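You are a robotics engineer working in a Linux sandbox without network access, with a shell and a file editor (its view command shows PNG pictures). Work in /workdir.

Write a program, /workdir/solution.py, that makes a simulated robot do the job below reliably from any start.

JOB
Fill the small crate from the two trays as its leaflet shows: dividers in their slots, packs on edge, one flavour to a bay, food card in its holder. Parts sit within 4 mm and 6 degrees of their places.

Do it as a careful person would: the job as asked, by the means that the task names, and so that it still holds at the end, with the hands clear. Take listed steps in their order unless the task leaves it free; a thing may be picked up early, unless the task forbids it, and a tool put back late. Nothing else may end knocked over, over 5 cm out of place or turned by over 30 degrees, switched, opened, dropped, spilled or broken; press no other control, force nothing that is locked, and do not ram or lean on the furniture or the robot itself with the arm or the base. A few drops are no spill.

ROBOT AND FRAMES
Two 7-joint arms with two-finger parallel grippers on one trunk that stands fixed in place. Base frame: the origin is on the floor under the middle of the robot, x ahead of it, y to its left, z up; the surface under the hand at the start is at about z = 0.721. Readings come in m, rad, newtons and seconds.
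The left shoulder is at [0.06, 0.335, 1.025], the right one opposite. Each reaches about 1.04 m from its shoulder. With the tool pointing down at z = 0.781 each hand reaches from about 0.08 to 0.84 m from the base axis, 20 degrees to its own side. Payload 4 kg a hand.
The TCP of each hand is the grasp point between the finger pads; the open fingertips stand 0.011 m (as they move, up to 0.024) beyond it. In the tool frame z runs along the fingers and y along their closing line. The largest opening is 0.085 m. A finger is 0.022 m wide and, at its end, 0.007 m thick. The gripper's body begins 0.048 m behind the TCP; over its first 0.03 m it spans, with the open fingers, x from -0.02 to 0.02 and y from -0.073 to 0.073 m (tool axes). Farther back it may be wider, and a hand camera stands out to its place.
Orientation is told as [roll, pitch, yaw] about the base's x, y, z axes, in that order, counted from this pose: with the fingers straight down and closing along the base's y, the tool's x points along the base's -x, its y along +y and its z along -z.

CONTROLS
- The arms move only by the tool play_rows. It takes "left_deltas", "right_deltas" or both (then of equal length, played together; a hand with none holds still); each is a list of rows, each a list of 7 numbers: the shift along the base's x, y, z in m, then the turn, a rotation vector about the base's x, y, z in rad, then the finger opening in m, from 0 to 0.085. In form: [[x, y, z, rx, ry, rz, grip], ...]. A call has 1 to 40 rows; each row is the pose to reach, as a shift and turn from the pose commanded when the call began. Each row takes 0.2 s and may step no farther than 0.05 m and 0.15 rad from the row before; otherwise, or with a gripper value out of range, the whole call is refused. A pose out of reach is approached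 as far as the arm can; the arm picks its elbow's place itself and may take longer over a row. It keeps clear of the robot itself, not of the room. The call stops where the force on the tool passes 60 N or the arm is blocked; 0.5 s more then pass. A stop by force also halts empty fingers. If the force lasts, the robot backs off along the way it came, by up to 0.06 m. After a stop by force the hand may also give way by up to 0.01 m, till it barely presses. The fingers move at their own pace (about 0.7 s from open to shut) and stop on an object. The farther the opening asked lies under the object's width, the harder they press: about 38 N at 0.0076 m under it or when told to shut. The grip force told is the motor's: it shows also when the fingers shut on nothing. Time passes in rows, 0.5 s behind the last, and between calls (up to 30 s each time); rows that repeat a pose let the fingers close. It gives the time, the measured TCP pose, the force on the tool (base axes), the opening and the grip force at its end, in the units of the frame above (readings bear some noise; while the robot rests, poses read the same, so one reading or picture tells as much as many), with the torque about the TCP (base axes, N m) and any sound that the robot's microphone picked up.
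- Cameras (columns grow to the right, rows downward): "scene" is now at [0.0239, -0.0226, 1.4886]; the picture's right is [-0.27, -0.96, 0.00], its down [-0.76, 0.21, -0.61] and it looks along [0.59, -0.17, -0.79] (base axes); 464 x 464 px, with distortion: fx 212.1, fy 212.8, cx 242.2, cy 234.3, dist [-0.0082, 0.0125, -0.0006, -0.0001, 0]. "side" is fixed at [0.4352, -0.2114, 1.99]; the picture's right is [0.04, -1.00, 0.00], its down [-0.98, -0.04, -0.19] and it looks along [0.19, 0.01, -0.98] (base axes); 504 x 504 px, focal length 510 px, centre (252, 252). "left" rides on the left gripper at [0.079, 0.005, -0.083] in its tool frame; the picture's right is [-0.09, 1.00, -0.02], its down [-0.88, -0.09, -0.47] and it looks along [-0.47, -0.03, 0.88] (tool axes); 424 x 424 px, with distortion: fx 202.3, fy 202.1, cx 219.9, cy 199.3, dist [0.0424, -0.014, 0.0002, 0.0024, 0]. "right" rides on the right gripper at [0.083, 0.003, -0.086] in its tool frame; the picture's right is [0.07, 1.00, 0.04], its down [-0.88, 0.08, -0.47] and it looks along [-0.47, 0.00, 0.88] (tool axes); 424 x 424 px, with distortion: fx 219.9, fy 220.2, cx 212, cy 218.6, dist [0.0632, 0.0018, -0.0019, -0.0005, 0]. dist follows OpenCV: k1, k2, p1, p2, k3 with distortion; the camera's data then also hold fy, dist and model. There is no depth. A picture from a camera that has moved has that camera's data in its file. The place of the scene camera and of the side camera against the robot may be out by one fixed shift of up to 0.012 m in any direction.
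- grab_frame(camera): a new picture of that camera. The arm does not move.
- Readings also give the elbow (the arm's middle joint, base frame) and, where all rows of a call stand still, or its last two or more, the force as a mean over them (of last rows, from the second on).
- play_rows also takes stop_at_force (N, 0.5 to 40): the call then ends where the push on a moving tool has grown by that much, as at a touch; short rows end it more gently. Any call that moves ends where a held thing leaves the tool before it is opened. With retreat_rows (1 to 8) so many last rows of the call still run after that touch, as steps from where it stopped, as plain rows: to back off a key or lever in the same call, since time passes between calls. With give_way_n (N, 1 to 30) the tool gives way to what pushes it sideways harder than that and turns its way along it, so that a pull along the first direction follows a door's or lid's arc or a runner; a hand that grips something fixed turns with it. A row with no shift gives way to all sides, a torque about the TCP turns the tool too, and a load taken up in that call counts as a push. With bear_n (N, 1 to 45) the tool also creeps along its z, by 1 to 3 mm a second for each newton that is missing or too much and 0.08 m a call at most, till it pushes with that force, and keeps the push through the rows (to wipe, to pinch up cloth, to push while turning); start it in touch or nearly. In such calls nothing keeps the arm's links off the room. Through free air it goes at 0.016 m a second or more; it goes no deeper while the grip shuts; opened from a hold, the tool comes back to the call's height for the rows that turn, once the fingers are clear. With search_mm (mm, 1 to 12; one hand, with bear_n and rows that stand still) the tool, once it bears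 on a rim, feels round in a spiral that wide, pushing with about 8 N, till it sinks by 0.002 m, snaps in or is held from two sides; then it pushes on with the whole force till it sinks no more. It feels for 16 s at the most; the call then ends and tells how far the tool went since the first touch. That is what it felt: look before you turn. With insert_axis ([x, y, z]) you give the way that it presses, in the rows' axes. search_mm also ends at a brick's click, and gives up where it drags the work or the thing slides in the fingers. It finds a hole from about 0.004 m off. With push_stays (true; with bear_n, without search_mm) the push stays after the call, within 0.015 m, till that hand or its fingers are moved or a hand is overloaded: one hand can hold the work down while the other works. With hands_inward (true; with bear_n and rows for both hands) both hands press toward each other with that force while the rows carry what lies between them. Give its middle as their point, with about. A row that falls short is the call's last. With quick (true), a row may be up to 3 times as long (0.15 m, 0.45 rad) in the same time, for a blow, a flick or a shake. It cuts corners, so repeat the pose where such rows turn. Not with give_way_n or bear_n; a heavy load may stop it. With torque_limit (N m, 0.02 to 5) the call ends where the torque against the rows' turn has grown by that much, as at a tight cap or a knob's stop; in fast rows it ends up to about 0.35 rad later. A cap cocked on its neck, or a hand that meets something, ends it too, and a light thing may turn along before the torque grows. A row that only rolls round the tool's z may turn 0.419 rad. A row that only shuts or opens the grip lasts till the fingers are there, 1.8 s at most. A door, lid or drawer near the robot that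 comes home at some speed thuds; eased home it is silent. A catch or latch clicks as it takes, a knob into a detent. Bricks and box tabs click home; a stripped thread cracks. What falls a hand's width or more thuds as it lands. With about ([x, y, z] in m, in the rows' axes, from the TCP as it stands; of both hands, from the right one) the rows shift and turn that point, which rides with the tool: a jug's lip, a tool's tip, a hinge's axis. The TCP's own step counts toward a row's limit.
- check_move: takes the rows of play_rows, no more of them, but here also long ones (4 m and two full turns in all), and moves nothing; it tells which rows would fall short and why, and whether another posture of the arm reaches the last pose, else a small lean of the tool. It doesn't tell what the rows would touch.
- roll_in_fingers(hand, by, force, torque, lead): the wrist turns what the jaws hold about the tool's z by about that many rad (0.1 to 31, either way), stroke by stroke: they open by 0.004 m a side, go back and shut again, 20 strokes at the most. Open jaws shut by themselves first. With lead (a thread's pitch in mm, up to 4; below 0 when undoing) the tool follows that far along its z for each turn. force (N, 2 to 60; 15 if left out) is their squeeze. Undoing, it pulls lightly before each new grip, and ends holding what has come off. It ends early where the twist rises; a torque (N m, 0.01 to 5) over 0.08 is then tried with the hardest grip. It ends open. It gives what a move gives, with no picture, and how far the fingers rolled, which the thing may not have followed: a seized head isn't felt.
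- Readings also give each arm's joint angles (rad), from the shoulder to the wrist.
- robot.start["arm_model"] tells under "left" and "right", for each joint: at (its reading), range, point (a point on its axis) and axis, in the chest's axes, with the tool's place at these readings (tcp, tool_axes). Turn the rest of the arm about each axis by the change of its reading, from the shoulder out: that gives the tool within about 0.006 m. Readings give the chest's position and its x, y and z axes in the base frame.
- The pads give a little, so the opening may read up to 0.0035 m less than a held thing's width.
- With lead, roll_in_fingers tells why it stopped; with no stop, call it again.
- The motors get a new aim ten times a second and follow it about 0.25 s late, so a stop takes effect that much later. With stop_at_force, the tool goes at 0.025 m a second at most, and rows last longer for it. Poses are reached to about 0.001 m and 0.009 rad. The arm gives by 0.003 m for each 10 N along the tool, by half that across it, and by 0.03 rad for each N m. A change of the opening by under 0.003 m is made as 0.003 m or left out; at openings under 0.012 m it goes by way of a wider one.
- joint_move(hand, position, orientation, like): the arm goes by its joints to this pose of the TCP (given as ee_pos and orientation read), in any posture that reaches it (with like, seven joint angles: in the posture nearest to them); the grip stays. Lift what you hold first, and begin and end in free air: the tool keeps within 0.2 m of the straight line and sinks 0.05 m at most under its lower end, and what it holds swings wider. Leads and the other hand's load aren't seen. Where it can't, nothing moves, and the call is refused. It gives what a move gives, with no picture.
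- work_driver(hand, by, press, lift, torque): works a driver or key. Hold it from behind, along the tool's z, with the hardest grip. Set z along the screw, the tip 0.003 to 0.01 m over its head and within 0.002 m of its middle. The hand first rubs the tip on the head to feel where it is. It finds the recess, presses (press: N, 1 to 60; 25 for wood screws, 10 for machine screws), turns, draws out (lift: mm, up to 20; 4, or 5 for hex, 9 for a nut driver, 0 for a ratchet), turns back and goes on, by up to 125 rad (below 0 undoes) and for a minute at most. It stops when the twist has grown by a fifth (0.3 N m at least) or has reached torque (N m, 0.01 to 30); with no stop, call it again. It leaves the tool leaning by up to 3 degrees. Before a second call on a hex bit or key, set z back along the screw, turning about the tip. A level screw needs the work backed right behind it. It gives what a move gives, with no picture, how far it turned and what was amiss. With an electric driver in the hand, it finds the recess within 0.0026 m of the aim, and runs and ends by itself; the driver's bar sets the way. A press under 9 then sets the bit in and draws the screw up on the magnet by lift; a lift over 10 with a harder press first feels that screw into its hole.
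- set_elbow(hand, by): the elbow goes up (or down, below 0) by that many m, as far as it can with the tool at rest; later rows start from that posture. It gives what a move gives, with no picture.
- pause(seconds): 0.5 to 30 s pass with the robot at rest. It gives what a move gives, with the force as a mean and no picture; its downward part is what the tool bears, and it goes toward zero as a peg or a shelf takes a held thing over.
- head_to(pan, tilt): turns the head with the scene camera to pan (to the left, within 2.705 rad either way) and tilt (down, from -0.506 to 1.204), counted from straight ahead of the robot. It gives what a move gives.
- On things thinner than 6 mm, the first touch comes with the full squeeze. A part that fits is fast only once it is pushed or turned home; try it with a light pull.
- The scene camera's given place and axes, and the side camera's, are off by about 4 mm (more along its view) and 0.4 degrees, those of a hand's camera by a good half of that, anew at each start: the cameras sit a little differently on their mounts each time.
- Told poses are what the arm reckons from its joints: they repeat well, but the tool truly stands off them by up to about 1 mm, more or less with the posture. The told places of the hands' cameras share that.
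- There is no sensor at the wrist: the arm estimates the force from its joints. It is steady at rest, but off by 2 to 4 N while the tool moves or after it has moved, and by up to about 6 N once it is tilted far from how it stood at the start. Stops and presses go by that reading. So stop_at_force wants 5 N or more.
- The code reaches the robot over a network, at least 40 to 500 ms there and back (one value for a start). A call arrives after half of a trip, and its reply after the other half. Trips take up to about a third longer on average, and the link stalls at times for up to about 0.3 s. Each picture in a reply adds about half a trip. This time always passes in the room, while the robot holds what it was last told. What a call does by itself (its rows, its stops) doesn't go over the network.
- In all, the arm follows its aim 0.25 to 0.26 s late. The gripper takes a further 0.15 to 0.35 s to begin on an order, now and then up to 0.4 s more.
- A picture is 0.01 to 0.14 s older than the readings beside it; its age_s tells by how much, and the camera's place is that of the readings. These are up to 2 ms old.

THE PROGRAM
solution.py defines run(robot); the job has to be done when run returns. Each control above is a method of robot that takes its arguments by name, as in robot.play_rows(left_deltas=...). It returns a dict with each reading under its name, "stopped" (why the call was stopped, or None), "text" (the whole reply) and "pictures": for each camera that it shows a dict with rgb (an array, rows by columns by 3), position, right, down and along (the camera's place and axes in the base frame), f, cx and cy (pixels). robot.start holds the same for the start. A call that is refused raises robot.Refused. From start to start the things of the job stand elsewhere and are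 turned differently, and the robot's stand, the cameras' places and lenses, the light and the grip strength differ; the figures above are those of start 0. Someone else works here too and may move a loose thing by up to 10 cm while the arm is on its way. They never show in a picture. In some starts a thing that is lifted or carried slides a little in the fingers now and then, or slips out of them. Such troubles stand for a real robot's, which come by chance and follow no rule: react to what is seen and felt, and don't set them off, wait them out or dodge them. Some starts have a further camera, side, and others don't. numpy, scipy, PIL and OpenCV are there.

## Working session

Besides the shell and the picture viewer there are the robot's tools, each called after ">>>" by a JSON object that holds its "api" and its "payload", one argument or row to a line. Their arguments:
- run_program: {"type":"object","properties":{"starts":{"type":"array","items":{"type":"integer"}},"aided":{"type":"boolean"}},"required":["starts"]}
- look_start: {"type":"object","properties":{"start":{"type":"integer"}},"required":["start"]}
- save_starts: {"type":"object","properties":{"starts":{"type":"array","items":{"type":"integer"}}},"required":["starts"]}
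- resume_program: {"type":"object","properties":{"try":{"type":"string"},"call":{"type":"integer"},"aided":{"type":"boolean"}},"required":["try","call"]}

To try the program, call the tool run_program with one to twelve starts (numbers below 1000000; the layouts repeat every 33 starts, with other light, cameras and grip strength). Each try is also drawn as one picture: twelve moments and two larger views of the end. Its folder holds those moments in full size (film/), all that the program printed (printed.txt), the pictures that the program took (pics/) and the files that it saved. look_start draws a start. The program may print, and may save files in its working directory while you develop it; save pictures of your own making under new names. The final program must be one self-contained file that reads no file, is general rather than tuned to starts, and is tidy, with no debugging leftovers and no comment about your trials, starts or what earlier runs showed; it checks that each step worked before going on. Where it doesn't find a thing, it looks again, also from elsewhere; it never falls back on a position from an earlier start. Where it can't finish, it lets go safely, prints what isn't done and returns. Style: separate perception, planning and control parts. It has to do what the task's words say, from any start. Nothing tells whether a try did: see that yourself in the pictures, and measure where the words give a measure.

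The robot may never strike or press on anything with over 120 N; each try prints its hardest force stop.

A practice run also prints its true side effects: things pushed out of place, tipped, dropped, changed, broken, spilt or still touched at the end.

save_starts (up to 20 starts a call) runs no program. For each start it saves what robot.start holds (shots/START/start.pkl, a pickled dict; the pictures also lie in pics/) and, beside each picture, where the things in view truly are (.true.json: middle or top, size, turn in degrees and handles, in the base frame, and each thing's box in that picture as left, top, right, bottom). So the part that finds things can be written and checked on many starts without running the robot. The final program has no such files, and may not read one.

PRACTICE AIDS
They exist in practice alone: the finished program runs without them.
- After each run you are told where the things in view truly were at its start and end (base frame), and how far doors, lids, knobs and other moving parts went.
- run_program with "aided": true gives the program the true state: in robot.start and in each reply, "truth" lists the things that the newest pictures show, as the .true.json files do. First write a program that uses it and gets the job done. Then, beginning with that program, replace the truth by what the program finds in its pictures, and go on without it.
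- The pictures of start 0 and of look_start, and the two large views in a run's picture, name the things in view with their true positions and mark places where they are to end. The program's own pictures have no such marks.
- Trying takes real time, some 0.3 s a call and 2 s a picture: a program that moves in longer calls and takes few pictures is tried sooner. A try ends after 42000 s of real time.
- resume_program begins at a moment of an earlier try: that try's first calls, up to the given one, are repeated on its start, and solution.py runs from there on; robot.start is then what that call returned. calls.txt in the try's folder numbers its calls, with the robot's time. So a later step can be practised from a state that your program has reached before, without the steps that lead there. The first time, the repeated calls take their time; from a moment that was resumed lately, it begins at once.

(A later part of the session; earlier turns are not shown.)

```bash
cd /workdir && cat src/7_survey.py
```

```text
# ======================================================================================
# Keeping track of the work
# ======================================================================================

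# Views for the left arm, mirrored for the right: the x and y aimed at in the crate's frame, the
# heading, the height of the fingertips over the rim and the lean, with angles in degrees.
CRATE_VIEWS = ((0, 0.03, 0, 0.16, 0), (0, 0.10, 0, 0.10, 25), (0, 0.10, 55, 0.08, 0),
               (0, 0.10, -45, 0.09, 0), (0, 0.08, -90, 0.14, 20), (0, 0.12, -90, 0.10, -10))
RACK_VIEWS = ((-0.125, 0.04, -90, 0.09, 0), (-0.255, 0.04, -90, 0.09, 0), (-0.19, 0.06, 0, 0.11, 0))
TRAY_VIEWS = ((-0.10, 0.36, -90, 0.17, 0), (0.02, 0.37, -90, 0.15, 0))
SIDES = {"left": 1, "right": -1}

# Each further look for a thing is taken from other places and searches farther round.
Look = namedtuple("Look", "shift reach turn levels")
LOOKS = (Look((0, 0, 0), 0.0, 0.0, (0, TRAY_RIB)),
         Look((0.04, 0.06, 0.02), 0.10, 16 * DEG, (0, TRAY_RIB)),
         Look((-0.05, -0.06, 0.02), 0.10, 16 * DEG, (0, TRAY_RIB, 0.008, -0.008)))
SeenPack = namedtuple("SeenPack", "top wrapper tray")


def restock(known, packs):
    """A tray with these (pose, flavour) packs, which keeps the free slots of the known one."""
    slots = [top for top, _ in packs]
    if known and packs:
        def misfit(motion):
            agreed = sum(spot.holds == flavour and distance(motion @ spot.top, top) < 0.012
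                         for spot in known.spots for top, flavour in packs)
            return distance(motion @ known.frame, known.frame) - agreed

        motion = min((rigid_fit([spot.top], slots[:1]) for spot in known.spots), key=misfit)
        slots += [motion @ spot.top for spot in known.spots
                  if all(distance(motion @ spot.top, top) > 0.025 for top, _ in packs)]
    elif known:
        slots = [spot.top for spot in known.spots]
    order = sorted(range(len(slots)), key=lambda index: slots[index][0, 3])
    tray = Carrier(slots[order[len(order) // 2]], is_tray=True)
    for index in order:
        tray.add(relative(tray.frame, slots[index]), PACK,
                 holds=packs[index][1] if index < len(packs) else None,
                 nearer=tray.spots[-1] if tray.spots else None)
    return tray


def alone(top, shape, kind):
    """The spot of a part that stands by itself."""
    return Carrier(top).add(np.eye(4), shape, holds=kind)


def misplacement(top, place):
    """How far a part stands off its place, as a share of what the job allows."""
    turn = np.linalg.norm(turn_between(facing(top, place.top), place.top))
    return max(distance(top, place.top) / ALLOWED_SHIFT, turn / ALLOWED_TURN)


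class Bench:
    """Where the crate and the parts are, kept up to date by the cameras."""

    def __init__(self, robot, arms):
        self.robot, self.arms = robot, arms
        self.crate = Carrier(pose((WORK_AHEAD, 0, TABLE_GUESS)))
        self.places, self.stands = lay_out(self.crate)
        self.trays, self.racked, self.strays = {}, [], []
        self.layout = None

    @property
    def stock(self):
        """The trays' slots, full or free, and the parts that stand by themselves."""
        return ([spot for tray in self.trays.values() for spot in tray.spots]
                + [spot for spot in self.racked + self.strays if spot.holds])

    def knows_every_part(self):
        spots = self.places + self.stands + self.stock
        return sum(spot.holds is not None for spot in spots) == len(self.places)

    def wanted(self, shape):
        """The kinds of the parts of this shape that the crate's places still want."""
        return [place.wants for place in self.places if place.shape is shape and not place.holds]

    def views(self, name, table, frame):
        """Pictures by one hand from those views of the table that it reaches."""
        side, pictures = SIDES[name], []
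        for x, y, heading, standoff, lean in table:
            hand = view_pose(name, apply(frame, (x, y * side, RIM_HEIGHT)),
                             heading_of(frame) + heading * side * DEG, standoff, lean * DEG, frame)
            if hand is not None:
                arm = self.arms.use(name)
                arm.travel(hand, self.arms.height, WIDE_OPEN)
                pictures.append(arm.look())
        return pictures

    def survey(self, doubtful=None):
        """Look at everything, and see whether the doubtful place has got its part."""
        pictures = self.find_crate()
        if doubtful:
            doubtful.holds = doubtful.wants if self.inspect(doubtful, pictures[-1:]) else None
        self.strays = [alone(top, DIVIDER, DIVIDER.name) for top in self.stray_dividers(pictures)]
        count = len(self.wanted(DIVIDER) + self.wanted(CARD)) - len(self.strays)
        self.racked = self.seek(RACK_VIEWS, self.racked_parts, count)
        packs = self.stray_packs(pictures)
        count = len(self.wanted(PACK)) - len(packs)
        self.take_in_packs(packs + self.seek(TRAY_VIEWS, self.tray_packs, count))

    def spot_crate(self):
        """The crate's rough pose from the head, which turns if it does not see it."""
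        guess = pose((WORK_AHEAD, 0, self.crate.frame[2, 3]))
        for head in (None, (0.0, 0.9), (0.5, 0.9), (-0.5, 0.9)):
            if head:
                self.robot.head_to(pan=head[0], tilt=head[1])
            scene = [Picture(self.robot.grab_frame(camera="scene")["pictures"]["scene"])]
            crate, _ = search_crate(scene, guess, (0.25, 0.42), 40 * DEG, 0.016)
            crate, score = search_crate(scene, crate, (0.03, 0.03), 6 * DEG, 0.004)
            if score > 0.45:
                return crate
        raise Trouble("the small crate is not to be seen")

    def find_crate(self):
        """Fit the crate and calibrate the hands' cameras on its rim; gives the pictures."""
        for look, enough in zip(LOOKS, (0.75, 0.65, 0.5)):
            self.arms.park()
            crate = self.spot_crate()
            groups = [self.views(name, CRATE_VIEWS, shifted(crate, look.shift)) for name in SIDES]
            pictures = sum(groups, [])
            if not all(groups):
                continue
            crate, _ = search_crate(pictures, crate, (0.04, 0.032), 4 * DEG, 0.004,
                                    span(0.02, 0.004))
            crate, mounts, share = RIM.calibrate(groups, crate)
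            if share > enough:
                break
        else:
            raise Trouble("the hands' cameras do not show the crate's rim")
        self.crate.frame = crate
        self.layout = crate if self.layout is None else at_height(self.layout, crate[2, 3])
        self.arms.height = crate[2, 3] + RIM_HEIGHT + 0.04
        for arm, mount, group in zip(self.arms.arms.values(), mounts, groups):
            arm.mount, arm.tone.white = mount, white_of(group)
        return pictures

    def seek(self, table, find, count):
        """What a finder sees from the table's views, looking again while it is short of count."""
        found = []
        for look in LOOKS:
            if len(found) < count:
                pictures = {name: self.views(name, table, shifted(self.layout, look.shift))
                            for name in self.arms.working_first()}
                found = max(found, find(pictures, look), key=len)
        return found

    def over_crate(self, top):
        return not apart(top, self.crate.frame, RIM_OUTER)

    def is_placed(self, top, shape):
        return any(distance(top, place.top) < 0.012 for place in self.places
                   if place.holds and place.shape is shape)

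    def stray_dividers(self, pictures):
        """Poses of the dividers that two pictures show in the crate but not in their slots."""
        if not self.wanted(DIVIDER):
            return []
        level = raised(self.crate.frame, CRATE_FLOOR + DIVIDER.height)
        found = [pair for picture in pictures
                 if abs(heading_of(relative(level, picture.hand))) < 20 * DEG
                 for pair in find_dividers_across(picture, level)]
        return [top for _, top in keep_best(found, DIVIDER_GAPS) if not self.is_placed(top, DIVIDER)
                and sum(distance(top, other) < 0.005 for _, other in found) > 1]

    def stray_packs(self, pictures):
        """The packs that stand in the crate but not in their places."""
        level = raised(self.crate.frame, CRATE_FLOOR + PACK.height)
        tops = [PRINT.fit(pictures, top, ON_THE_LEVEL)[0]
                for _, top in find_packs(pictures, level, (0.03, RIM_INNER[1] - 0.008), 10 * DEG)
                if not self.is_placed(top, PACK)]
        return [SeenPack(top, wrapper_of(pictures, top), None) for top in tops]

    def racked_parts(self, pictures, look):
        """The spots of the card and the dividers that wait in front of the crate."""
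        spots = []
        for shape in filter(self.wanted, (CARD, DIVIDER)):
            level = self.layout @ pose((-0.195, 0, shape.rest_top), np.pi / 2)
            found = find_thin_parts(sum(pictures.values(), []), level,
                                    np.add((0.16, 0.07), look.reach), 9 * DEG + look.turn, shape)
            tops = [top for score, top in found if score > 0.27 and not self.over_crate(top)
                    and all(apart(top, spot.top, (0.1, 0.006)) for spot in spots)]
            spots += [alone(top, shape, shape.name) for top in tops[:len(self.wanted(shape))]]
        return spots

    def tray_packs(self, pictures, look):
        """The packs beside the crate; one that stands too high or low is in no tray's slot."""
        packs = []
        for name, side in SIDES.items():
            level = self.layout @ pose((-0.06, 0.36 * side, PACK.rest_top), np.pi / 2)
            found = [pair for height in look.levels for pair in find_packs(
                pictures[name], raised(level, height), np.add((0.11, 0.22), look.reach),
                16 * DEG + look.turn) if not self.over_crate(pair[1])]
            for _, top in keep_best(found, PACK_GAPS):
                if abs((top - level)[2, 3]) > 0.001:
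                    top = PRINT.fit(pictures[name], top, AT_ANY_HEIGHT)[0]
                in_slot = abs((top - level)[2, 3]) < 0.005
                if in_slot:
                    top = PRINT.fit(pictures[name], at_height(top, level[2, 3]), ON_THE_LEVEL)[0]
                packs.append(SeenPack(top, wrapper_of(pictures[name], top), in_slot and name))
        return packs

    def take_in_packs(self, packs):
        flavours = name_flavours([pack.wrapper for pack in packs], self.wanted(PACK))
        named = [(pack, flavour) for pack, flavour in zip(packs, flavours) if flavour]
        self.strays += [alone(pack.top, PACK, flavour) for pack, flavour in named if not pack.tray]
        for name, arm in self.arms.arms.items():
            own = [(pack, flavour) for pack, flavour in named if pack.tray == name]
            arm.tone.vividness *= vividness_of([(pack.wrapper, flavour) for pack, flavour in own])
            if own or name in self.trays:
                self.trays[name] = restock(self.trays.get(name),
                                           [(pack.top, flavour) for pack, flavour in own])

    def follow_crate(self, picture, guess=None):
        """Refit the crate to a hand's picture; False unless it shows a long and a short side."""
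        guess = self.crate.frame if guess is None else guess
        for windows in ((2, 2), (6, 3, 2)):
            crate = RIM.fit(picture, guess, windows)
            if (RIM.support(picture, crate) >= (30, 22)).all():
                self.crate.frame = crate
                return True
        return False

    def regain_crate(self, picture):
        """Find the crate in a hand's picture after it has been moved."""
        crate, _ = search_crate([picture], self.crate.frame, (0.12, 0.12), 24 * DEG, 0.008)
        crate, _ = search_crate([picture], crate, (0.012, 0.012), 3 * DEG, 0.003)
        return self.follow_crate(picture, crate)

    @staticmethod
    def follow_tray(picture, tray):
        """Refit a tray to the packs in a hand's picture, and give those packs' own poses."""
        spots = [spot for spot in tray.spots if spot.holds]
        seen = {}
        for _, top in find_packs([picture], tray.frame, (0.025, 0.19), 4 * DEG):
            spot = min(spots, key=lambda spot: distance(spot.top, top), default=None)
            if spot and abs(relative(spot.top, top)[1, 3]) < 0.016:
                top = facing(PRINT.fit([picture], top, ON_THE_LEVEL)[0], spot.top)
                if looks_like(picture, top, spot.holds):
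                    seen[spot] = top
        if seen:
            tray.frame = rigid_fit([spot.top for spot in seen], seen.values()) @ tray.frame
        return seen

    def locate(self, picture, spot):
        """The pose of the part at this spot, or None where the picture does not show it."""
        if spot.carrier.is_tray:
            return self.follow_tray(picture, spot.carrier).get(spot)
        if spot.shape is not PACK:
            found = find_strips([picture], spot.top, (0, 0.007), 2.4 * DEG, spot.shape,
                                0.4 if spot.wants else 0.25)
            return found[0][1] if found else None
        for _, top in find_packs([picture], spot.top, (0.012, 0.011), 4 * DEG):
            top = PRINT.fit([picture], top, ON_THE_LEVEL)[0]
            if looks_like(picture, top, spot.holds or spot.wants):
                return top
        return None

    def sightings(self, place, pictures):
        """The last of the pictures, then new ones of a place in the crate, which join them."""
        yield from pictures[-1:]
        x, y = place.local[:2, 3]
        along = -np.degrees(heading_of(place.local))
        for name in sorted(SIDES, key=lambda name: -SIDES[name] * place.top[1, 3]):
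            for aside, lean in ((0.0, 0), (-0.02, 20)):
                view = (x, y * SIDES[name] + aside, along, 0.07, lean)
                for picture in self.views(name, [view], self.crate.frame):
                    pictures.append(picture)
                    yield picture

    def inspect(self, place, pictures):
        """Whether the right part sits in this place; in doubt it is seen from several sides."""
        shares = []
        for picture in self.sightings(place, pictures):
            self.follow_crate(picture)
            top = self.locate(picture, place)
            if top is not None:
                shares.append(misplacement(top, place))
                if np.median(shares) < 0.75:
                    break
        return bool(shares) and np.median(shares) < 1
```

```bash
cd /workdir && cat src/8_job.py
```

```text
# ======================================================================================
# Control: taking and setting down
# ======================================================================================

Openings = namedtuple("Openings", "astride tipping gripping releasing")
OPENINGS = {DIVIDER: Openings(0.016, 0.016, 0.0, 0.014), CARD: Openings(0.016, 0.016, 0.0, 0.014),
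            PACK: Openings(0.032, 0.027, 0.018, 0.026)}
TOUCH, FIRM_TOUCH = 8, 10
NUDGES = (0.0, 0.0013, -0.0013, 0.0026, -0.0026)


class Handler:
    """Carries out one transfer, checking each step by camera, force and finger opening."""

    def __init__(self, bench, transfer):
        self.bench, self.transfer = bench, transfer
        self.arm = bench.arms.use(transfer.arm)
        self.shape, self.kind = transfer.source.shape, transfer.source.holds
        self.openings = OPENINGS[self.shape]
        self.grasp = in_hand(self.shape, transfer.lean)
        self.held = self.origin = None

    def carry_out(self):
        try:
            self.put(self.take())
        except Trouble:
            self.let_go()
            raise

    def stations(self, top, way):
        return stations(top, self.shape, self.transfer.lean, way, self.bench.crate.frame)

    def over_target(self):
        """The stations at the target, given how the part sits in the fingers."""
        correction = self.grasp @ np.linalg.inv(self.held)
        return Stations(*(hand @ correction for hand in
                          self.stations(self.transfer.target.top, self.transfer.place)))

    def grips_part(self):
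        return 0.88 * self.shape.thickness - 0.0008 < self.arm.width < self.shape.thickness + 0.003

    def need(self, worked, doing):
        """Raise Slip if the held part has gone, else Trouble if the move did not work."""
        if self.held is not None and ("left the tool" in self.arm.stopped or not self.grips_part()):
            self.held = None
            raise Slip(f"the {self.shape.name} slipped out while {doing}")
        if not worked:
            raise Trouble(f"{doing}: {self.arm.stopped}")

    def take(self):
        """Look at the part, grip it and lift it clear; gives the picture."""
        arm, source, way = self.arm, self.transfer.source, self.transfer.pick
        self.need(arm.travel(self.stations(source.top, way).above, self.bench.arms.height,
                             self.openings.astride + 0.005 * abs(way.side)), "going to a part")
        picture = arm.look()
        top = self.bench.locate(picture, source)
        if top is None:
            raise Trouble(f"the {self.shape.name} is not to be seen where it stood")
        self.origin = at = self.stations(top, way)
        self.need(arm.move(at.above, at.astride, step=0.005, stop_at_force=FIRM_TOUCH),
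                  "reaching down")
        if way.tilt or way.side != way.twist:
            self.need(arm.move(at.gripping, opening=self.openings.tipping, step=0.003,
                               stop_at_force=FIRM_TOUCH), "tipping a pack")
        arm.set_opening(self.openings.gripping)
        if not self.grips_part():
            raise Trouble(f"the fingers did not close on the {self.shape.name}")
        self.held = self.grasp
        self.need(arm.move(at.drawn, at.lifted, step=0.012), "lifting")
        source.holds = None
        return picture

    def sight_target(self, outlook):
        """Carry the part near its target and refit the target's carrier; gives the picture."""
        arm, bench, carrier = self.arm, self.bench, self.transfer.target.carrier
        tried = []
        for _ in range(4):
            hand = self.over_target().lifted
            if not carrier.is_tray:
                hands = sighting_poses(arm.name, hand, outlook, carrier.frame)
                hand = next((hand for hand in hands
                             if all(distance(hand, other) > 0.035 for other in tried)), hand)
            self.need(arm.move(hand), "carrying")
            picture = arm.look()
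            beyond = picture.past(self.held, self.shape)
            if carrier.is_tray:
                bench.follow_tray(beyond, carrier)
            if carrier.is_tray or bench.follow_crate(beyond):
                return picture
            tried = [] if bench.regain_crate(beyond) else tried + [hand]
        raise Trouble("the crate's rim is not to be seen")

    def measure_held(self, picture):
        """See how the part sits in the fingers. A pack keeps its pose unless it has slid."""
        top = picture.hand @ self.held
        if self.shape is PACK:
            seen, score = PRINT.fit([picture], top, IN_THE_FINGERS)
            if score < 0.45:
                raise Trouble("the pack sits askew in the fingers")
            if distance(seen, top) > 0.003 or np.linalg.norm(turn_between(top, seen)) > 2 * DEG:
                self.held = relative(picture.hand, seen)
        else:
            shifts = span(0.022, 0.00025)
            shift = shifts[strip_end_costs(picture, top, self.shape, shifts).argmin()]
            if abs(shift) > 0.02:
                raise Trouble(f"the {self.shape.name} is gripped far off its middle")
            self.held = self.held @ pose((shift, 0, 0))

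    def thread_divider(self):
        """Bring the divider's foot under the rim askew, where its ends have room, and square it."""
        arm, target = self.arm, self.transfer.target

        def hand(foot_height, skew):
            top = raised(target.top, foot_height - CRATE_FLOOR)
            return top @ pose(heading=self.transfer.place.flip + skew) @ np.linalg.inv(self.held)

        over, under = RIM_HEIGHT + CLEARANCE, RIM_HEIGHT - 0.009
        skew = min((18 * DEG, -18 * DEG), key=lambda skew: np.linalg.norm(
            wrist_of(hand(over, skew)) - SHOULDERS[arm.name]))
        self.need(arm.move(hand(over, skew)), "carrying")
        self.need(arm.move(hand(under, skew), hand(under, 0), step=0.01, stop_at_force=TOUCH),
                  "bringing a divider in")

    def release_height(self):
        """How far over its rest a pack is let go, so that the fingers clear what stands by."""
        target = self.transfer.target
        if target.wants not in FLAVOURS:
            return 0.002 if self.shape is PACK else 0.0
        by_wall = abs(target.local[1, 3]) > RIM_INNER[1] - BAY_PITCH
        corner = FINGER_WIDTH / 2 * np.sin(self.transfer.lean) - np.linalg.inv(self.held)[2, 3]
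        return corner + 0.002 + by_wall * (RIM_HEIGHT - target.local[2, 3])

    def lower(self, down):
        """Lower the part to its seat; where it lands on an edge, try a little to either side."""
        arm, seat = self.arm, down @ self.held
        slack = 0.007 if self.shape is PACK else self.shape.grip_depth
        for nudge in NUDGES:
            down = seat @ pose((0, nudge, 0)) @ np.linalg.inv(self.held)
            if nudge:
                clear = raised(arm.hand, 0.007)
                self.need(arm.move(clear, at_height(down, clear[2, 3]), step=0.005), "lowering")
            arm.move(down, step=0.005, stop_at_force=TOUCH)
            self.need(arm.stopped != arm.SHORT, "lowering")
            if self.shape is PACK:
                self.measure_held(arm.look())
            if (arm.hand @ self.held - seat)[2, 3] < slack:
                return
        raise Trouble(f"the {self.shape.name} does not go down into its seat")

    def put(self, outlook):
        """Set the held part into the target and see that it stands there."""
        arm, bench, target = self.arm, self.bench, self.transfer.target
        self.measure_held(self.sight_target(outlook.past(self.held, self.shape)))
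        if self.shape is DIVIDER:
            self.thread_divider()
        else:
            self.need(arm.move(self.over_target().lifted), "carrying")
        self.lower(raised(self.over_target().gripping, self.release_height()))
        arm.set_opening(self.openings.releasing if target.wants else self.openings.astride)
        target.holds, self.held = self.kind, None
        self.need(arm.withdraw(target.top[2, 3] + HOVER + 0.02), "drawing the hand back")
        picture = arm.look()
        if not (bench.inspect(target, [picture]) if target.wants
                else bench.locate(picture, target) is not None):
            target.holds = None
            raise Trouble(f"the {self.shape.name} is not to be seen where it was set down")

    def let_go(self):
        """Set a held part back where it came from, then open the fingers and draw them clear."""
        arm, at = self.arm, self.origin
        if self.held is not None:
            high = raised(at.lifted, 0.03)
            arm.withdraw(high[2, 3])
            arm.move(high if reachable(arm.name, high) else at.lifted)
            arm.move(at.lifted, at.drawn, at.gripping, step=0.005, stop_at_force=FIRM_TOUCH)
        arm.set_opening(max(arm.opening, self.openings.tipping))
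        arm.withdraw(self.bench.arms.height)


# ======================================================================================
# The job
# ======================================================================================

ATTEMPTS = 4
MOST_LEFT_OUT = 3


def fill(bench, place):
    """Plan and carry out the transfers that fill a place, with a stray part if there is one."""
    stands = bench.stands[FLAVOURS.index(place.wants) + 1:] if place.shape is PACK else []
    stock = bench.stock
    if any(stray.holds == place.wants for stray in bench.strays):
        stock = [spot for spot in stock if spot.holds != place.wants or spot in bench.strays]
    route = Planner(bench.crate.frame).route(place, stock, stands)
    if route is None:
        raise Trouble("no such part is seen within reach")
    for transfer in route:
        Handler(bench, transfer).carry_out()


def fill_crate(bench):
    """Fill the places in the leaflet's order, looking everything over anew after trouble."""
    bench.survey()
    left_out = 0
    for place in bench.places:
        for _ in range(ATTEMPTS):
            try:
                if not place.holds:
                    fill(bench, place)
            except Trouble as trouble:
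                print(f"{place.name}: {trouble}")
                if not (isinstance(trouble, Slip) and bench.knows_every_part()):
                    bench.survey(doubtful=place)
        left_out += not place.holds
        if left_out == MOST_LEFT_OUT:
            raise Trouble("too many parts could not be placed")


def look_over(bench):
    """See that the card and the packs still sit right; the packs now hide the dividers."""
    pictures = []
    for place in reversed(bench.places):
        if place.holds and place.shape is not DIVIDER and not bench.inspect(place, pictures):
            place.holds = None


def run(robot):
    arms = Arms(robot)
    bench = Bench(robot, arms)
    try:
        fill_crate(bench)
        look_over(bench)
    except (Trouble, robot.Refused) as trouble:
        print(f"Stopped: {trouble}")
    arms.park()
    undone = [place.name for place in bench.places if not place.holds]
    print(f"Not in place: {', '.join(undone)}." if undone else "The crate is filled.")
```

```bash
cd /workdir && cat src/2_parts.py
```

```text
# ======================================================================================
# Perception: packs, dividers and the card
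# ======================================================================================

DIAMONDS_X, DIAMOND_PITCH, DIAMOND_HALF = 0.0547, 0.0094, 0.0032
ZIGZAG_X = 0.0817
PACK_GAPS, DIVIDER_GAPS = (0.16, 0.017), (0.1, 0.03)

# Wrapper colours against the white of the table, as log ratios: red/green, blue/green.
WRAPPER_HUES = {"strawberry": (0.85, -0.15), "pandan": (-1.08, -0.04), "vanilla": (0.08, -0.26),
                "chocolate": (0.37, -0.22), "orange": (-0.05, 0.02)}
Wrapper = namedtuple("Wrapper", "hue dark_diamonds")


def white_of(pictures):
    """The colour cast of a camera, from the bright, pale pixels of its pictures."""
    pixels = np.concatenate([p.rgb[::4, ::4][p.clear[::4, ::4] > 0] for p in pictures])
    pale = pixels[(pixels.min(1) > 0.68 * pixels.max(1)) & (pixels.max(1) < 250)]
    white = np.median(pale[pale[:, 1] >= np.median(pale[:, 1])], 0)
    return white / white[1]


def hue_of(colours, white):
    level = np.log(np.asarray(colours) / white + 10)
    return level[..., [0, 2]] - level[..., [1]]


def ripple(values, step):
    """What changes along the first axis within a diamond's pitch; this drops long glints."""
    return values - uniform_filter1d(values, int(DIAMOND_PITCH / step) | 1, 0, mode="nearest")


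def pack_print(xs, ys):
    """The diamonds and the dark zigzag that are printed on a pack's top edge."""
    x, y = np.meshgrid(abs(xs), abs(ys), indexing="ij")
    nearest = np.round((x - DIAMONDS_X) / DIAMOND_PITCH).clip(-1, 1) * DIAMOND_PITCH + DIAMONDS_X
    diamonds = np.clip((DIAMOND_HALF - abs(x - nearest) - y) / 0.002 + 0.5, 0, 1)
    teeth = ZIGZAG_X - 0.0047 + abs(wrap(y, 0.0065))
    zigzag = np.clip(np.minimum(x - teeth, ZIGZAG_X - x) / 0.0015 + 0.5, 0, 1)
    return diamonds, -zigzag


def print_patches(step):
    """For each end's diamonds and zigzag: its middle, its points' x and y, and its pattern."""
    patches = []
    for end, (kind, middle, half_x, half_y) in product((1, -1), ((0, DIAMONDS_X, 0.018, 0.004),
                                                                 (1, 0.077, 0.007, 0.007))):
        xs, ys = end * middle + span(half_x, step), span(half_y, step)
        patches.append((kind, xs, ys, pack_print(xs, ys)[kind].astype(np.float32)))
    return patches


def find_packs(pictures, frame, reach, turn, threshold=0.5):
    """Poses of the packs' top edges near the frame's level plane, best first."""
    step = 0.001
    half = np.array(reach) + (0.086, 0.008)
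    xs, ys = span(half[0], step), span(half[1], step)
    found = []
    for angle in span(turn, 2 * DEG):
        turned = frame @ pose(heading=angle)
        sums, counts = np.zeros((2, 4, len(xs), len(ys)), np.float32)
        for picture in pictures:
            grey, seen = picture.sample(apply(turned, grid(xs, ys)), picture.grey)
            detail = ripple(grey, step) + 0.004 * np.cos(np.arange(len(ys), dtype=np.float32))
            for index, (_, px, py, pattern) in enumerate(print_patches(step)):
                pad = [(n // 2, n // 2) for n in pattern.shape]
                match = cv2.matchTemplate(detail, ripple(pattern, step), cv2.TM_CCOEFF_NORMED)
                whole = cv2.erode(seen.astype(np.uint8), np.ones(pattern.shape, np.uint8))
                offset = -int(round(px.mean() / step))
                sums[index] += np.roll(np.pad(match, pad) * whole, offset, 0)
                counts[index] += np.roll(whole, offset, 0)
        means = sums / np.maximum(counts, 1)
        ends = np.maximum((counts[0] > 0) * 1.0 + (counts[2] > 0), 1.4)
        score = (0.7 * abs(means[0] + means[2]) + 0.3 * (means[1] + means[3])) / ends
        score[abs(xs) > reach[0]] = score[:, abs(ys) > reach[1]] = 0
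        peaks = (score > threshold) & (score >= cv2.dilate(score, np.ones((9, 9), np.uint8)))
        found += [(score[i, j], turned @ pose((xs[i], ys[j], 0))) for i, j in np.argwhere(peaks)]
    return keep_best(found, PACK_GAPS)


def keep_best(found, gaps):
    """Of overlapping (score, pose) pairs the best ones."""
    kept = []
    for score, top in sorted(found, key=lambda pair: -pair[0]):
        if all(apart(top, other, gaps) for _, other in kept):
            kept.append((score, top))
    return kept


class Print:
    """Compares a pack's print, patch by patch, with what a picture shows at a pose."""

    STEP = 0.0007

    def __init__(self):
        patches = print_patches(self.STEP)
        self.points = np.concatenate([grid(xs, ys).reshape(-1, 3) for _, xs, ys, _ in patches])
        self.cuts = np.cumsum([pattern.size for *_, pattern in patches])[:-1]
        models = [ripple(pattern, self.STEP) for *_, pattern in patches]
        self.models = [model / np.linalg.norm(model) for model in models]

    def match(self, picture, top):
        """The correlation of each patch (diamonds, zigzag, diamonds, zigzag); NaN if hidden."""
        grey, seen = picture.sample(apply(top, self.points), picture.grey)
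        matches = []
        for values, visible, model in zip(np.split(grey, self.cuts), np.split(seen, self.cuts),
                                          self.models):
            detail = ripple(values.reshape(model.shape), self.STEP)
            matches.append((detail * model).sum() / (np.linalg.norm(detail) + 0.004 * model.size ** 0.5)
                           if visible.all() else np.nan)
        return np.array(matches)

    def score(self, pictures, top, used):
        matches = np.array([self.match(picture, top) for picture in pictures])
        sums = np.where(used, np.nan_to_num(matches), 0).sum(0)
        weight = 0.7 * used[:, ::2].sum() + 0.3 * used[:, 1::2].sum()
        return (0.7 * abs(sums[::2].sum()) + 0.3 * sums[1::2].sum()) / max(weight, 0.7)

    def fit(self, pictures, top, spreads):
        """The best pose nearby and its score, given how far x, y, z, heading and lean may be off."""
        used = ~np.isnan([self.match(picture, top) for picture in pictures])
        spreads = np.array(spreads) * (0.001, 0.001, 0.001, DEG, DEG)
        free = np.flatnonzero(spreads)

        def moved(values):
            change = spreads.copy()
            change[free] *= values
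            return top @ pose(change[:3], change[3], 0, change[4])

        def cost(values):
            return 0.01 * values @ values - self.score(pictures, moved(values), used)

        axes = np.eye(len(free))
        first = min([axis * share for axis in axes for share in span(1.5, 0.5)], key=cost)
        best = minimize(cost, first, method="Nelder-Mead", options=dict(
            initial_simplex=np.r_[[first], first + 0.3 * axes], xatol=0.02, fatol=1e-3)).x
        return moved(best), self.score(pictures, moved(best), used)


PRINT = Print()
ON_THE_LEVEL, AT_ANY_HEIGHT, IN_THE_FINGERS = (2, 2, 0, 2, 0), (2, 2, 5, 2, 0), (1.5, 1, 6, 1, 1)


def wrapper_of(pictures, top):
    """The colour of a pack's wrapper and the shade of its diamonds."""
    xs = np.r_[0.036:0.076:0.002]
    points = apply(top, grid(np.r_[-xs, xs], (-0.0045, 0.0045)))
    hues = []
    for picture in pictures:
        colours, seen = picture.sample(points)
        if seen.any():
            glint = (colours / picture.tone.white).min(-1)
            plain = colours[seen & (glint <= np.percentile(glint[seen], 60))]
            hues.extend(hue_of(plain, picture.tone.white) / picture.tone.vividness)
    shade = np.nansum([PRINT.match(picture, top)[::2] for picture in pictures])
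    return Wrapper(np.median(hues, 0), shade < 0)


def flavour_misfits(wrapper):
    return {flavour: np.hypot(*(wrapper.hue - hue))
            + 0.5 * (wrapper.dark_diamonds != (flavour == "vanilla"))
            for flavour, hue in WRAPPER_HUES.items()}


def looks_like(picture, top, flavour):
    misfits = flavour_misfits(wrapper_of([picture], top))
    return misfits[flavour] < min(misfits.values()) + 0.15


def name_flavours(wrappers, wanted):
    """Share the wanted flavours out among the packs seen; None for a pack that is left over."""
    misfits = [[flavour_misfits(wrapper)[flavour] for flavour in wanted] for wrapper in wrappers]
    names = [None] * len(wrappers)
    for row, column in zip(*linear_sum_assignment(np.reshape(misfits, (len(names), len(wanted))))):
        names[row] = wanted[column]
    return names


def vividness_of(named):
    """How much more vivid than expected these (wrapper, flavour) pairs are; 1 with few of them."""
    seen = sum(wrapper.hue @ WRAPPER_HUES[flavour] for wrapper, flavour in named)
    expected = sum(np.square(WRAPPER_HUES[flavour]).sum() for _, flavour in named)
    return (seen + 0.4) / (expected + 0.4)


def card_tint(colours, white, shape):
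    """How far the colours are those of a divider's board, or of the yellow card: 0 to 1."""
    red, blue = np.moveaxis(hue_of(colours, white), -1, 0)
    pale, full = (0.25, 0.42) if shape is CARD else (0.04, 0.12)
    return np.clip((-blue - pale) / (full - pale), 0, 1) * (red > -0.1) * (red < 0.35)


def strip_evidence(picture, frame, xs, ys, shape):
    """For each point: whether a lit, thin edge runs through it, its tint, and if it is in view."""
    inside, outside = shape.thickness / 2 - 0.0010, shape.thickness / 2 + 0.0014
    points = apply(frame, grid(xs, ys))
    samples = [picture.sample(points + frame[:3, 1] * offset)
               for offset in (-inside, inside, -outside, outside)]
    colours = uniform_filter1d(np.stack([colour for colour, _ in samples]), 3, 1)
    seen = np.all([visible for _, visible in samples], 0)
    levels = np.log(colours + 10)
    steps = levels[:2] - levels[2:]
    uneven = np.sqrt(((levels[0] - levels[1]) ** 2).mean(-1))
    edges = np.sqrt((steps ** 2).mean(-1)).min(0) - 0.4 * uneven
    lit = steps[..., :2].mean(-1).max(0) > 0.03
    tint = card_tint(colours[:2].mean(0), picture.tone.white, shape)
    return np.tanh(edges.clip(0) / 0.12) * lit * seen, tint, seen


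def strip_map(pictures, frame, xs, ys, shape):
    """How well the pictures agree that a thin part's top edge runs through each point."""
    edges, tints, seen = map(np.array, zip(*(strip_evidence(picture, frame, xs, ys, shape)
                                             for picture in pictures)))
    agreement = np.sqrt(edges).sum(0) / seen.sum(0).clip(min(2, len(pictures)))
    return np.where(seen, tints, 1).min(0) * agreement ** 2


def find_strips(pictures, frame, reach, turn, shape, threshold):
    """Scores and poses of thin top edges near the frame's level plane; their ends are rough."""
    step = 0.002
    xs, ys = span(reach[0] + shape.length / 2, step), span(reach[1], 0.0005)
    found = []
    for angle in span(turn, 0.6 * DEG):
        turned = frame @ pose(heading=angle)
        score = uniform_filter1d(strip_map(pictures, turned, xs, ys, shape),
                                 int(shape.length / step) | 1, 0, mode="constant")
        score[abs(xs) > reach[0] + step / 2] = 0
        peaks = (score > threshold) & (score >= cv2.dilate(score, np.ones((1, 9), np.uint8)))
        found += [(score[i, j], turned @ pose((xs[i], ys[j], 0)))
                  for i, j in np.argwhere(peaks) if i % 8 == len(xs) // 2 % 8]
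    return keep_best(found, (0.05, 0.008))


def find_dividers_across(picture, level):
    """Scores and poses of the dividers that span the crate, whose frame is raised to their tops."""
    found = []
    for y in BAYS_Y:
        for score, top in find_strips([picture], level @ pose((0, y, 0)), (0, 0.04), 24 * DEG,
                                      DIVIDER, 0.35):
            local = relative(level, top)
            found.append((score, top @ pose((-local[0, 3] / local[0, 0], 0, 0))))
    return [(score, top) for score, top in keep_best(found, DIVIDER_GAPS)
            if not apart(top, level, RIM_INNER)]


def centre_strip(pictures, top, shape, reach):
    """Shift a thin part along its length to where both its upright ends show, and score it."""
    shifts = span(reach, 0.0005)
    strength = np.ones(len(shifts))
    for end in (-shape.length / 2, shape.length / 2):
        sums, counts = np.zeros((2, len(shifts)))
        for picture in pictures:
            face = np.sign(relative(top, picture.camera)[1, 3]) * shape.thickness / 2
            points = grid(shifts + end, np.arange(0, -0.03, -0.002), face)[..., (0, 2, 1)]
            (before, seen), (after, seen_too) = (picture.sample(apply(top, points + (step, 0, 0)))
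                                                 for step in (-0.0015, 0.0015))
            change = np.linalg.norm(np.log((after + 10) / (before + 10)), axis=-1)
            whole = (seen & seen_too).all(1)
            sums += np.tanh(change / 0.5).mean(1) * whole
            counts += whole
        strength *= sums / np.maximum(counts, 1) + 0.05
    top = top @ pose((shifts[strength.argmax()], 0, 0))
    body = strip_map(pictures, top, span(shape.length / 2, 0.002), span(0.001, 0.0005), shape)
    return body.max(1).mean() * np.sqrt(strength.max()), top


def find_thin_parts(pictures, frame, reach, turn, shape):
    """Scores and poses of the dividers or cards near the frame's level plane, best first."""
    found = [centre_strip(pictures, top, shape, 0.04)
             for _, top in find_strips(pictures, frame, reach, turn, shape, 0.3)]
    return keep_best(found, (0.95 * shape.length, 0.008))


def strip_end_costs(picture, top, shape, shifts):
    """For each shift along its length: how ill the far end of a thin part's top edge fits."""
    xs = shape.length / 2 + np.arange(shifts[0] - 0.02, shifts[-1] + 0.006, shifts[1] - shifts[0])
    known = xs < shape.length / 2 + shifts[0]
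    flank = shape.thickness / 2 + 0.002

    def levels(y):
        colours = picture.sample(apply(top, grid(xs, (y - flank, y, y + flank))))[0]
        level = np.log(colours + 15)
        return np.moveaxis(level - 0.6 * level.mean(-1, keepdims=True), 1, 0)

    def yellowness(y):
        left, middle, right = levels(y)[:, known]
        return (2 * middle - left - right).mean(0) @ (1, 1, -1.5)

    left, middle, right = levels(max(span(0.002, 0.00025), key=yellowness))
    own = np.linalg.norm(middle - np.median(middle[known], 0), axis=1)
    behind = np.min([np.linalg.norm(middle - left * share - right * (1 - share), axis=1)
                     for share in np.linspace(0, 1, 5)], 0)
    costs = np.cumsum(own - behind)
    return np.interp(shape.length / 2 + shifts, xs + (xs[1] - xs[0]) / 2, costs)


def rigid_fit(before, after):
    """The level motion that takes the ends of the first top edges nearest to the second's."""
    ends = [(0.08, 0, 0), (-0.08, 0, 0)]
    old = np.concatenate([apply(top, ends) for top in before])[:, :2]
    new = np.concatenate([apply(facing(top, like), ends) for top, like in zip(after, before)])[:, :2]
    turn = np.angle(np.vdot((old - old.mean(0)) @ (1, 1j), (new - new.mean(0)) @ (1, 1j)))
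    return pose((*new.mean(0), 0), turn) @ pose((*-old.mean(0), 0))
```

```bash
cd /workdir && cat src/4_reach.py src/5_plan.py src/6_control.py
```

```text
# ======================================================================================
# Planning: reach and views
# ======================================================================================

def wrist_of(hand):
    return hand[:3, 3] + hand[:3, 2] * HAND_LENGTH


def reachable(arm, hand, crate=None, margin=0.006):
    """Whether the arm, elbow up, holds this hand pose within its joints' ranges."""
    wrist = wrist_of(hand)
    line = wrist - SHOULDERS[arm]
    length = np.linalg.norm(line)
    if not 0.30 < length < UPPER_ARM + FOREARM - margin:
        return False
    if crate is not None and not inside_workspace(apply(np.linalg.inv(crate), wrist)):
        return False
    line = line / length
    up = np.array([0, 0, 1.0]) - line * line[2]
    along = (UPPER_ARM ** 2 - FOREARM ** 2 + length ** 2) / (2 * length)
    rise = np.sqrt(max(UPPER_ARM ** 2 - along ** 2, 0))
    forearm = (line * (length - along) - up / np.linalg.norm(up) * rise) / FOREARM
    x, y, z = forearm @ hand[:3, :3]
    bend, roll = np.arccos(np.clip(-z, -1, 1)), np.arctan2(y, x)
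    return 20 * DEG < bend < 110 * DEG and abs(roll) < 140 * DEG


def inside_workspace(point):
    """The room over the rack, the trays and the crate, for a wrist (crate's frame)."""
    return point[0] < 0.14 and -0.50 < point[1] < 0.62


def view_pose(arm, target, heading, standoff, lean, crate):
    """A hand pose whose camera sees the target, tipped no more than the arm's reach asks."""
    away = (target - SHOULDERS[arm]) * (1, 1, 0)
    axis = np.cross(away / np.linalg.norm(away), (0, 0, 1))
    for tip in np.arange(0, 56, 2) * DEG:
        hand = pose(target, heading, lean=lean)
        hand[:3, :3] = Rotation.from_rotvec(axis * tip).as_matrix() @ hand[:3, :3]
        hand = hand @ pose((-0.04, 0, standoff))
        hand[2, 3] = max(hand[2, 3], target[2] + 0.06)
        if reachable(arm, hand, crate, margin=0.015):
            return hand
    return None


def sighting_poses(arm, hover, picture, crate):
    """Hand poses level with the hovering one that show a long and a short side of the rim.

    The picture tells what the gripper and its load hide. The nearest poses come first.
    """
    points = apply(crate, grid(np.linspace(-0.12, 0, 7), span(0.2, 0.02))).reshape(-1, 3)
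    for shift in sorted((points - hover[:3, 3]) * (1, 1, 0), key=np.linalg.norm):
        hand = shifted(hover, shift)
        if (reachable(arm, hand, margin=0.002)
                and RIM.in_view(picture, picture.hand @ relative(hand, crate)).min() >= 52):
            yield hand


def parking_pose(arm):
    return pose((0.32, SHOULDERS[arm][1] * 1.5, 1.02))


# ======================================================================================
# Planning: grasps and routes
# ======================================================================================

@dataclass(eq=False)
class Carrier:
    """The crate, a tray, or the footing of a single divider or card."""
    frame: np.ndarray
    is_tray: bool = False
    spots: list = field(default_factory=list)

    def add(self, local, shape, **contents):
        self.spots.append(Spot(self, local, shape, **contents))
        return self.spots[-1]


@dataclass(eq=False)
class Spot:
    """Somewhere for a part to stand, with the kind of part that it holds and that it wants."""
    carrier: Carrier
    local: np.ndarray
    shape: Shape
    holds: str = None
    wants: str = None
    name: str = None
    nearer: "Spot" = None

    @property
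    def top(self):
        return self.carrier.frame @ self.local


# For a pack that stands far off, the hand comes in tipped by `side`, tips the pack over its near
# foot by `tilt` and grips it with `twist` left between the two. `flip` turns the hand round.
Way = namedtuple("Way", "flip side tilt twist")
Stations = namedtuple("Stations", "above astride gripping drawn lifted")
Transfer = namedtuple("Transfer", "source target arm lean pick place cost")

CLEARANCE = 0.015
HOVER = 0.04
DRAW = TRAY_RIB + 0.009


def in_hand(shape, lean):
    """The pose of a gripped part in the hand's frame."""
    return np.linalg.inv(pose((0, 0, -shape.grip_depth), lean=lean))


def stations(top, shape, lean, way, crate):
    """The hand poses for taking the part up from this pose, or for setting it down there."""
    top = top @ pose(heading=way.flip)
    half = (0, 0, -shape.grip_depth / 2)
    foot = np.array([0, -np.sign(way.side) * shape.thickness / 2, -shape.height])
    tipped = top @ pose(foot, side=way.tilt) @ pose(-foot)
    astride = top @ pose(half, side=way.side) @ pose(half, lean=lean)
    gripping = tipped @ pose(half, side=way.twist) @ pose(half, lean=lean)
    above = shifted(astride, (top @ pose(side=way.side))[:3, 2] * (HOVER + shape.grip_depth))
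    drawn = shifted(gripping, tipped[:3, 2] * DRAW)
    rise = crate[2, 3] + RIM_HEIGHT + CLEARANCE + shape.height - top[2, 3] - DRAW
    along = (top @ pose(side=way.tilt + way.twist))[:3, 2]
    return Stations(above, astride, gripping, drawn, shifted(drawn, along * rise / along[2]))


class Planner:
    """Finds the transfers that bring a part to its place, by way of free spots if need be."""

    LEANS = np.arange(0, 46, 5) * DEG

    # The most side, tilt and twist, in degrees, for setting down and for taking up.
    UPRIGHT, INTO_TRAY = (0, 0, 0), (4, 4, 0)
    HEMMED_IN, FREE_TO_TIP, STANDING_FREE = (8, 4, 2), (28, 11, 12), (22, 0, 16)

    def __init__(self, crate):
        self.crate = crate
        self.way = cache(self._way)
        self.transfer = cache(self._transfer)

    def _way(self, spot, arm, lean, limits):
        """The cost and the least tipped way to reach the spot."""
        most_side, most_tilt, most_twist = limits
        options = []
        for flip in (0, np.pi):
            across = (spot.top @ pose(heading=flip))[:3, 1]
            unit = np.sign(across @ (spot.top[:3, 3] - SHOULDERS[arm])) * DEG

            def reaches(which, *degrees):
                way = Way(flip, *(unit * np.array(degrees)))
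                return all(reachable(arm, hand, self.crate) for hand in
                           stations(spot.top, spot.shape, lean, way, self.crate)[which])

            grips = [(min(tip, most_tilt), max(tip - most_tilt, 0))
                     for tip in range(most_tilt + most_twist + 1)]
            grip = next((g for g in grips if reaches(slice(2, 5), sum(g), *g)), None)
            side = grip and next((side for side in range(sum(grip), most_side + 1)
                                  if reaches(slice(2), side, *grip)), None)
            if side is not None:
                options.append((0.1 * (side + grip[0]) + 0.6 * grip[1],
                                Way(flip, *(unit * np.array([side, *grip])))))
        return min(options, default=None)

    def _transfer(self, source, target, free_to_tip):
        if source.carrier.is_tray:
            limits = self.FREE_TO_TIP if free_to_tip else self.HEMMED_IN
        else:
            limits = self.STANDING_FREE if source.shape is PACK else self.UPRIGHT
        options = []
        for arm, lean in product(SHOULDERS, self.LEANS[self.LEANS >= source.shape.least_lean]):
            place = self.way(target, arm, lean,
                             self.INTO_TRAY if target.carrier.is_tray else self.UPRIGHT)
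            pick = place and self.way(source, arm, lean, limits)
            if pick:
                stretch = sum(np.linalg.norm(spot.top[:3, 3] - SHOULDERS[arm])
                              for spot in (source, target))
                cost = 3 + pick[0] + 2 * place[0] + 2.5 * lean ** 2 + stretch
                options.append(Transfer(source, target, arm, lean, pick[1], place[1], cost))
        return min(options, key=lambda option: option.cost, default=None)

    def route(self, target, stock, stands, most=5):
        """The cheapest transfers that fill the target from the stock; None if there are none.

        Free spots of the stock may be refilled; on the stands only the wanted part may rest.
        """
        spots = stock + stands
        queue, known, order = [(0, 0, tuple(spot.holds for spot in spots), [])], set(), 0
        while queue:
            cost, _, state, route = heappop(queue)
            if route and route[-1].target is target:
                return route
            if state in known or len(route) == most:
                continue
            known.add(state)
            holds = dict(zip(spots, state))
            for source, goal in self._moves(holds, target):
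                step = self.transfer(source, goal, holds.get(source.nearer) is None)
                if step:
                    after, order = {**holds, source: None, goal: holds[source]}, order + 1
                    heappush(queue, (cost + step.cost, order,
                                     tuple(after[spot] for spot in spots), route + [step]))
        return None

    @staticmethod
    def _moves(holds, target):
        """The wanted parts may go anywhere; those in their way go to free slots of a tray."""
        free = [spot for spot, kind in holds.items() if kind is None and spot.shape is PACK]
        for source in [spot for spot, kind in holds.items() if kind == target.wants]:
            yield from ((source, goal) for goal in [target] + free * (source.shape is PACK))
            while holds.get(source.nearer) is not None:
                source = source.nearer
                yield from ((source, goal) for goal in free if goal.carrier.is_tray)


def lay_out(crate):
    """The parts' places in the leaflet's order, and the middles of the bays as stands."""
    divider_top, pack_top = CRATE_FLOOR + DIVIDER.height, CRATE_FLOOR + PACK.height
    places = [crate.add(pose((0, y, divider_top)), DIVIDER, wants=DIVIDER.name,
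                        name=f"divider {number}") for number, y in enumerate(SLOTS_Y, 1)]
    places += [crate.add(pose((0, y + (2 - number) * BAY_PITCH, pack_top)), PACK, wants=flavour,
                         name=f"{flavour} pack {number}")
               for flavour, y in zip(FLAVOURS, BAYS_Y) for number in (1, 2, 3)]
    places.append(crate.add(pose((HOLDER_X, 0, HOLDER_TOP), np.pi / 2), CARD, wants=CARD.name,
                            name=CARD.name))
    return places, [crate.add(pose((0, y, pack_top)), PACK) for y in BAYS_Y]


# ======================================================================================
# Control
# ======================================================================================

class Trouble(Exception):
    """A step did not work; the message says what was seen or felt."""


class Slip(Trouble):
    """The held part has left the fingers."""


class Arm:
    """One arm with its gripper and camera, moved by hand poses."""

    TOOL = pose((0, 0, TIP_BEYOND_TCP)) @ np.diag([1.0, -1, -1, 1])
    SHORT = "out of reach"

    def __init__(self, robot, name):
        self.robot, self.name = robot, name
        self.reply, self.stopped = robot.start, ""
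        self.opening = min(self.width, WIDE_OPEN)
        self.mount, self.tone = np.zeros(6), Tone()
        self.aim = self.hand
        model = robot.start["arm_model"][name]
        sense = np.sign(np.dot(model["axis"][6], model["tool_axes"][2]))
        by_joint = -sense * self.reply[f"{name}_joint angles"][6]
        self.heading = by_joint + wrap(heading_of(self.hand) - by_joint)

    @property
    def width(self):
        return self.reply[f"{self.name}_gripper_width"]

    @property
    def squeeze(self):
        return self.reply[f"{self.name}_grasp_force"]

    @property
    def hand(self):
        """The measured hand pose."""
        tool = pose(self.reply[f"{self.name}_ee_pos"])
        turn = Rotation.from_euler("xyz", self.reply[f"{self.name}_orientation"])
        tool[:3, :3] = turn.as_matrix() @ np.diag([-1.0, 1, -1])
        return tool @ np.linalg.inv(self.TOOL)

    def look(self):
        data = self.robot.grab_frame(camera=self.name)["pictures"][self.name]
        return Picture(data, self.hand, self.width, self.mount, self.tone)

    def _path(self, start, heading, target, step):
        """Poses on the way: the wrist goes straight, so it stays within reach."""
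        first = np.r_[heading, angles_of(start)[1:]]
        last = angles_of(target)
        sweep = np.linalg.norm(last - first)
        length = distance(start, target) + 0.05 * sweep
        count = int(np.ceil(max(length / step, sweep / (3 * step), 1)))
        shares = np.arange(1, count + 1) / count
        if step > 0.012:
            speeds = np.r_[0.4, np.ones(count), 0.4]
            shares = np.cumsum(speeds) / speeds.sum()
        path = []
        for share in shares:
            wrist = wrist_of(start) + (wrist_of(target) - wrist_of(start)) * share
            hand = pose(wrist, *(first + (last - first) * share)) @ pose((0, 0, -HAND_LENGTH))
            hand[2, 3] = start[2, 3] + (target[2, 3] - start[2, 3]) * share
            path.append(hand)
        return path

    def _aim_after_stop(self, path):
        """The commanded pose: on the path where the robot says so, else where the hand is."""
        hand = self.hand
        if "on the row's line" not in self.stopped:
            return hand
        return min((between(first, second, share) for first, second in zip(path, path[1:])
                    for share in np.linspace(0, 1, 21)),
                   key=lambda aim: np.hypot(distance(aim, hand),
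                                            0.05 * np.linalg.norm(turn_between(aim, hand))))

    def _play(self, path, **options):
        """Play the poses; False where the hand was stopped or fell short."""
        for first in range(0, len(path), 40):
            chunk, start = path[first:first + 40], self.aim
            rows = [[*map(float, (hand @ self.TOOL - start @ self.TOOL)[:3, 3]),
                     *map(float, turn_between(start, hand)), float(self.opening)]
                    for hand in chunk]
            try:
                self.reply = self.robot.play_rows(**{f"{self.name}_deltas": rows}, **options)
            except self.robot.Refused as refusal:
                self.stopped = f"refused: {refusal}"
                return False
            self.stopped = self.reply["stopped"] or (
                self.SHORT if self.SHORT in self.reply["text"] else "")
            self.aim = self._aim_after_stop([start] + chunk) if self.stopped else chunk[-1]
            for hand in chunk + [self.aim]:
                self.heading += wrap(heading_of(hand) - self.heading)
            if self.stopped:
                return False
        return True

    def move(self, *targets, opening=None, step=0.036, **options):
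        """Go through the hand poses; False where the hand did not get to the last one."""
        if opening is not None:
            self.opening = opening
        path, start, heading = [], self.aim, self.heading
        for target in targets:
            path += self._path(start, heading, target, step)
            start, heading = target, heading_of(target)
        return self._play(path + path[-1:], **options)

    def set_opening(self, opening):
        self.opening = opening
        return self._play([self.aim] * 5)

    def travel(self, target, height, opening=None):
        """Go to the pose, crossing over at this height at least."""
        corners = [at_height(hand, height) for hand in (self.aim, target)
                   if hand[2, 3] < height - 0.004]
        return self.move(*corners, target, opening=opening)

    def withdraw(self, height):
        """Rise to this height in the plane of the finger pads."""
        hand = self.aim
        up = np.array([0, 0, 1]) - hand[:3, 1] * hand[2, 1]
        return self.move(shifted(hand, up / up[2] * max(height - hand[2, 3], 0)), step=0.012)


class Arms:
    """Both arms; one works while the other waits out of the way."""

    def __init__(self, robot):
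        self.arms = {name: Arm(robot, name) for name in SHOULDERS}
        self.height = TABLE_GUESS + 0.16
        self.working = None

    def working_first(self):
        return sorted(self.arms, key=lambda name: name != self.working)

    def use(self, name):
        self.park(*(other for other in self.arms if other != name))
        self.working = name
        return self.arms[name]

    def park(self, *names):
        for name in names or self.arms:
            if distance(self.arms[name].hand, parking_pose(name)) > 0.01:
                self.arms[name].travel(parking_pose(name), self.height)
```

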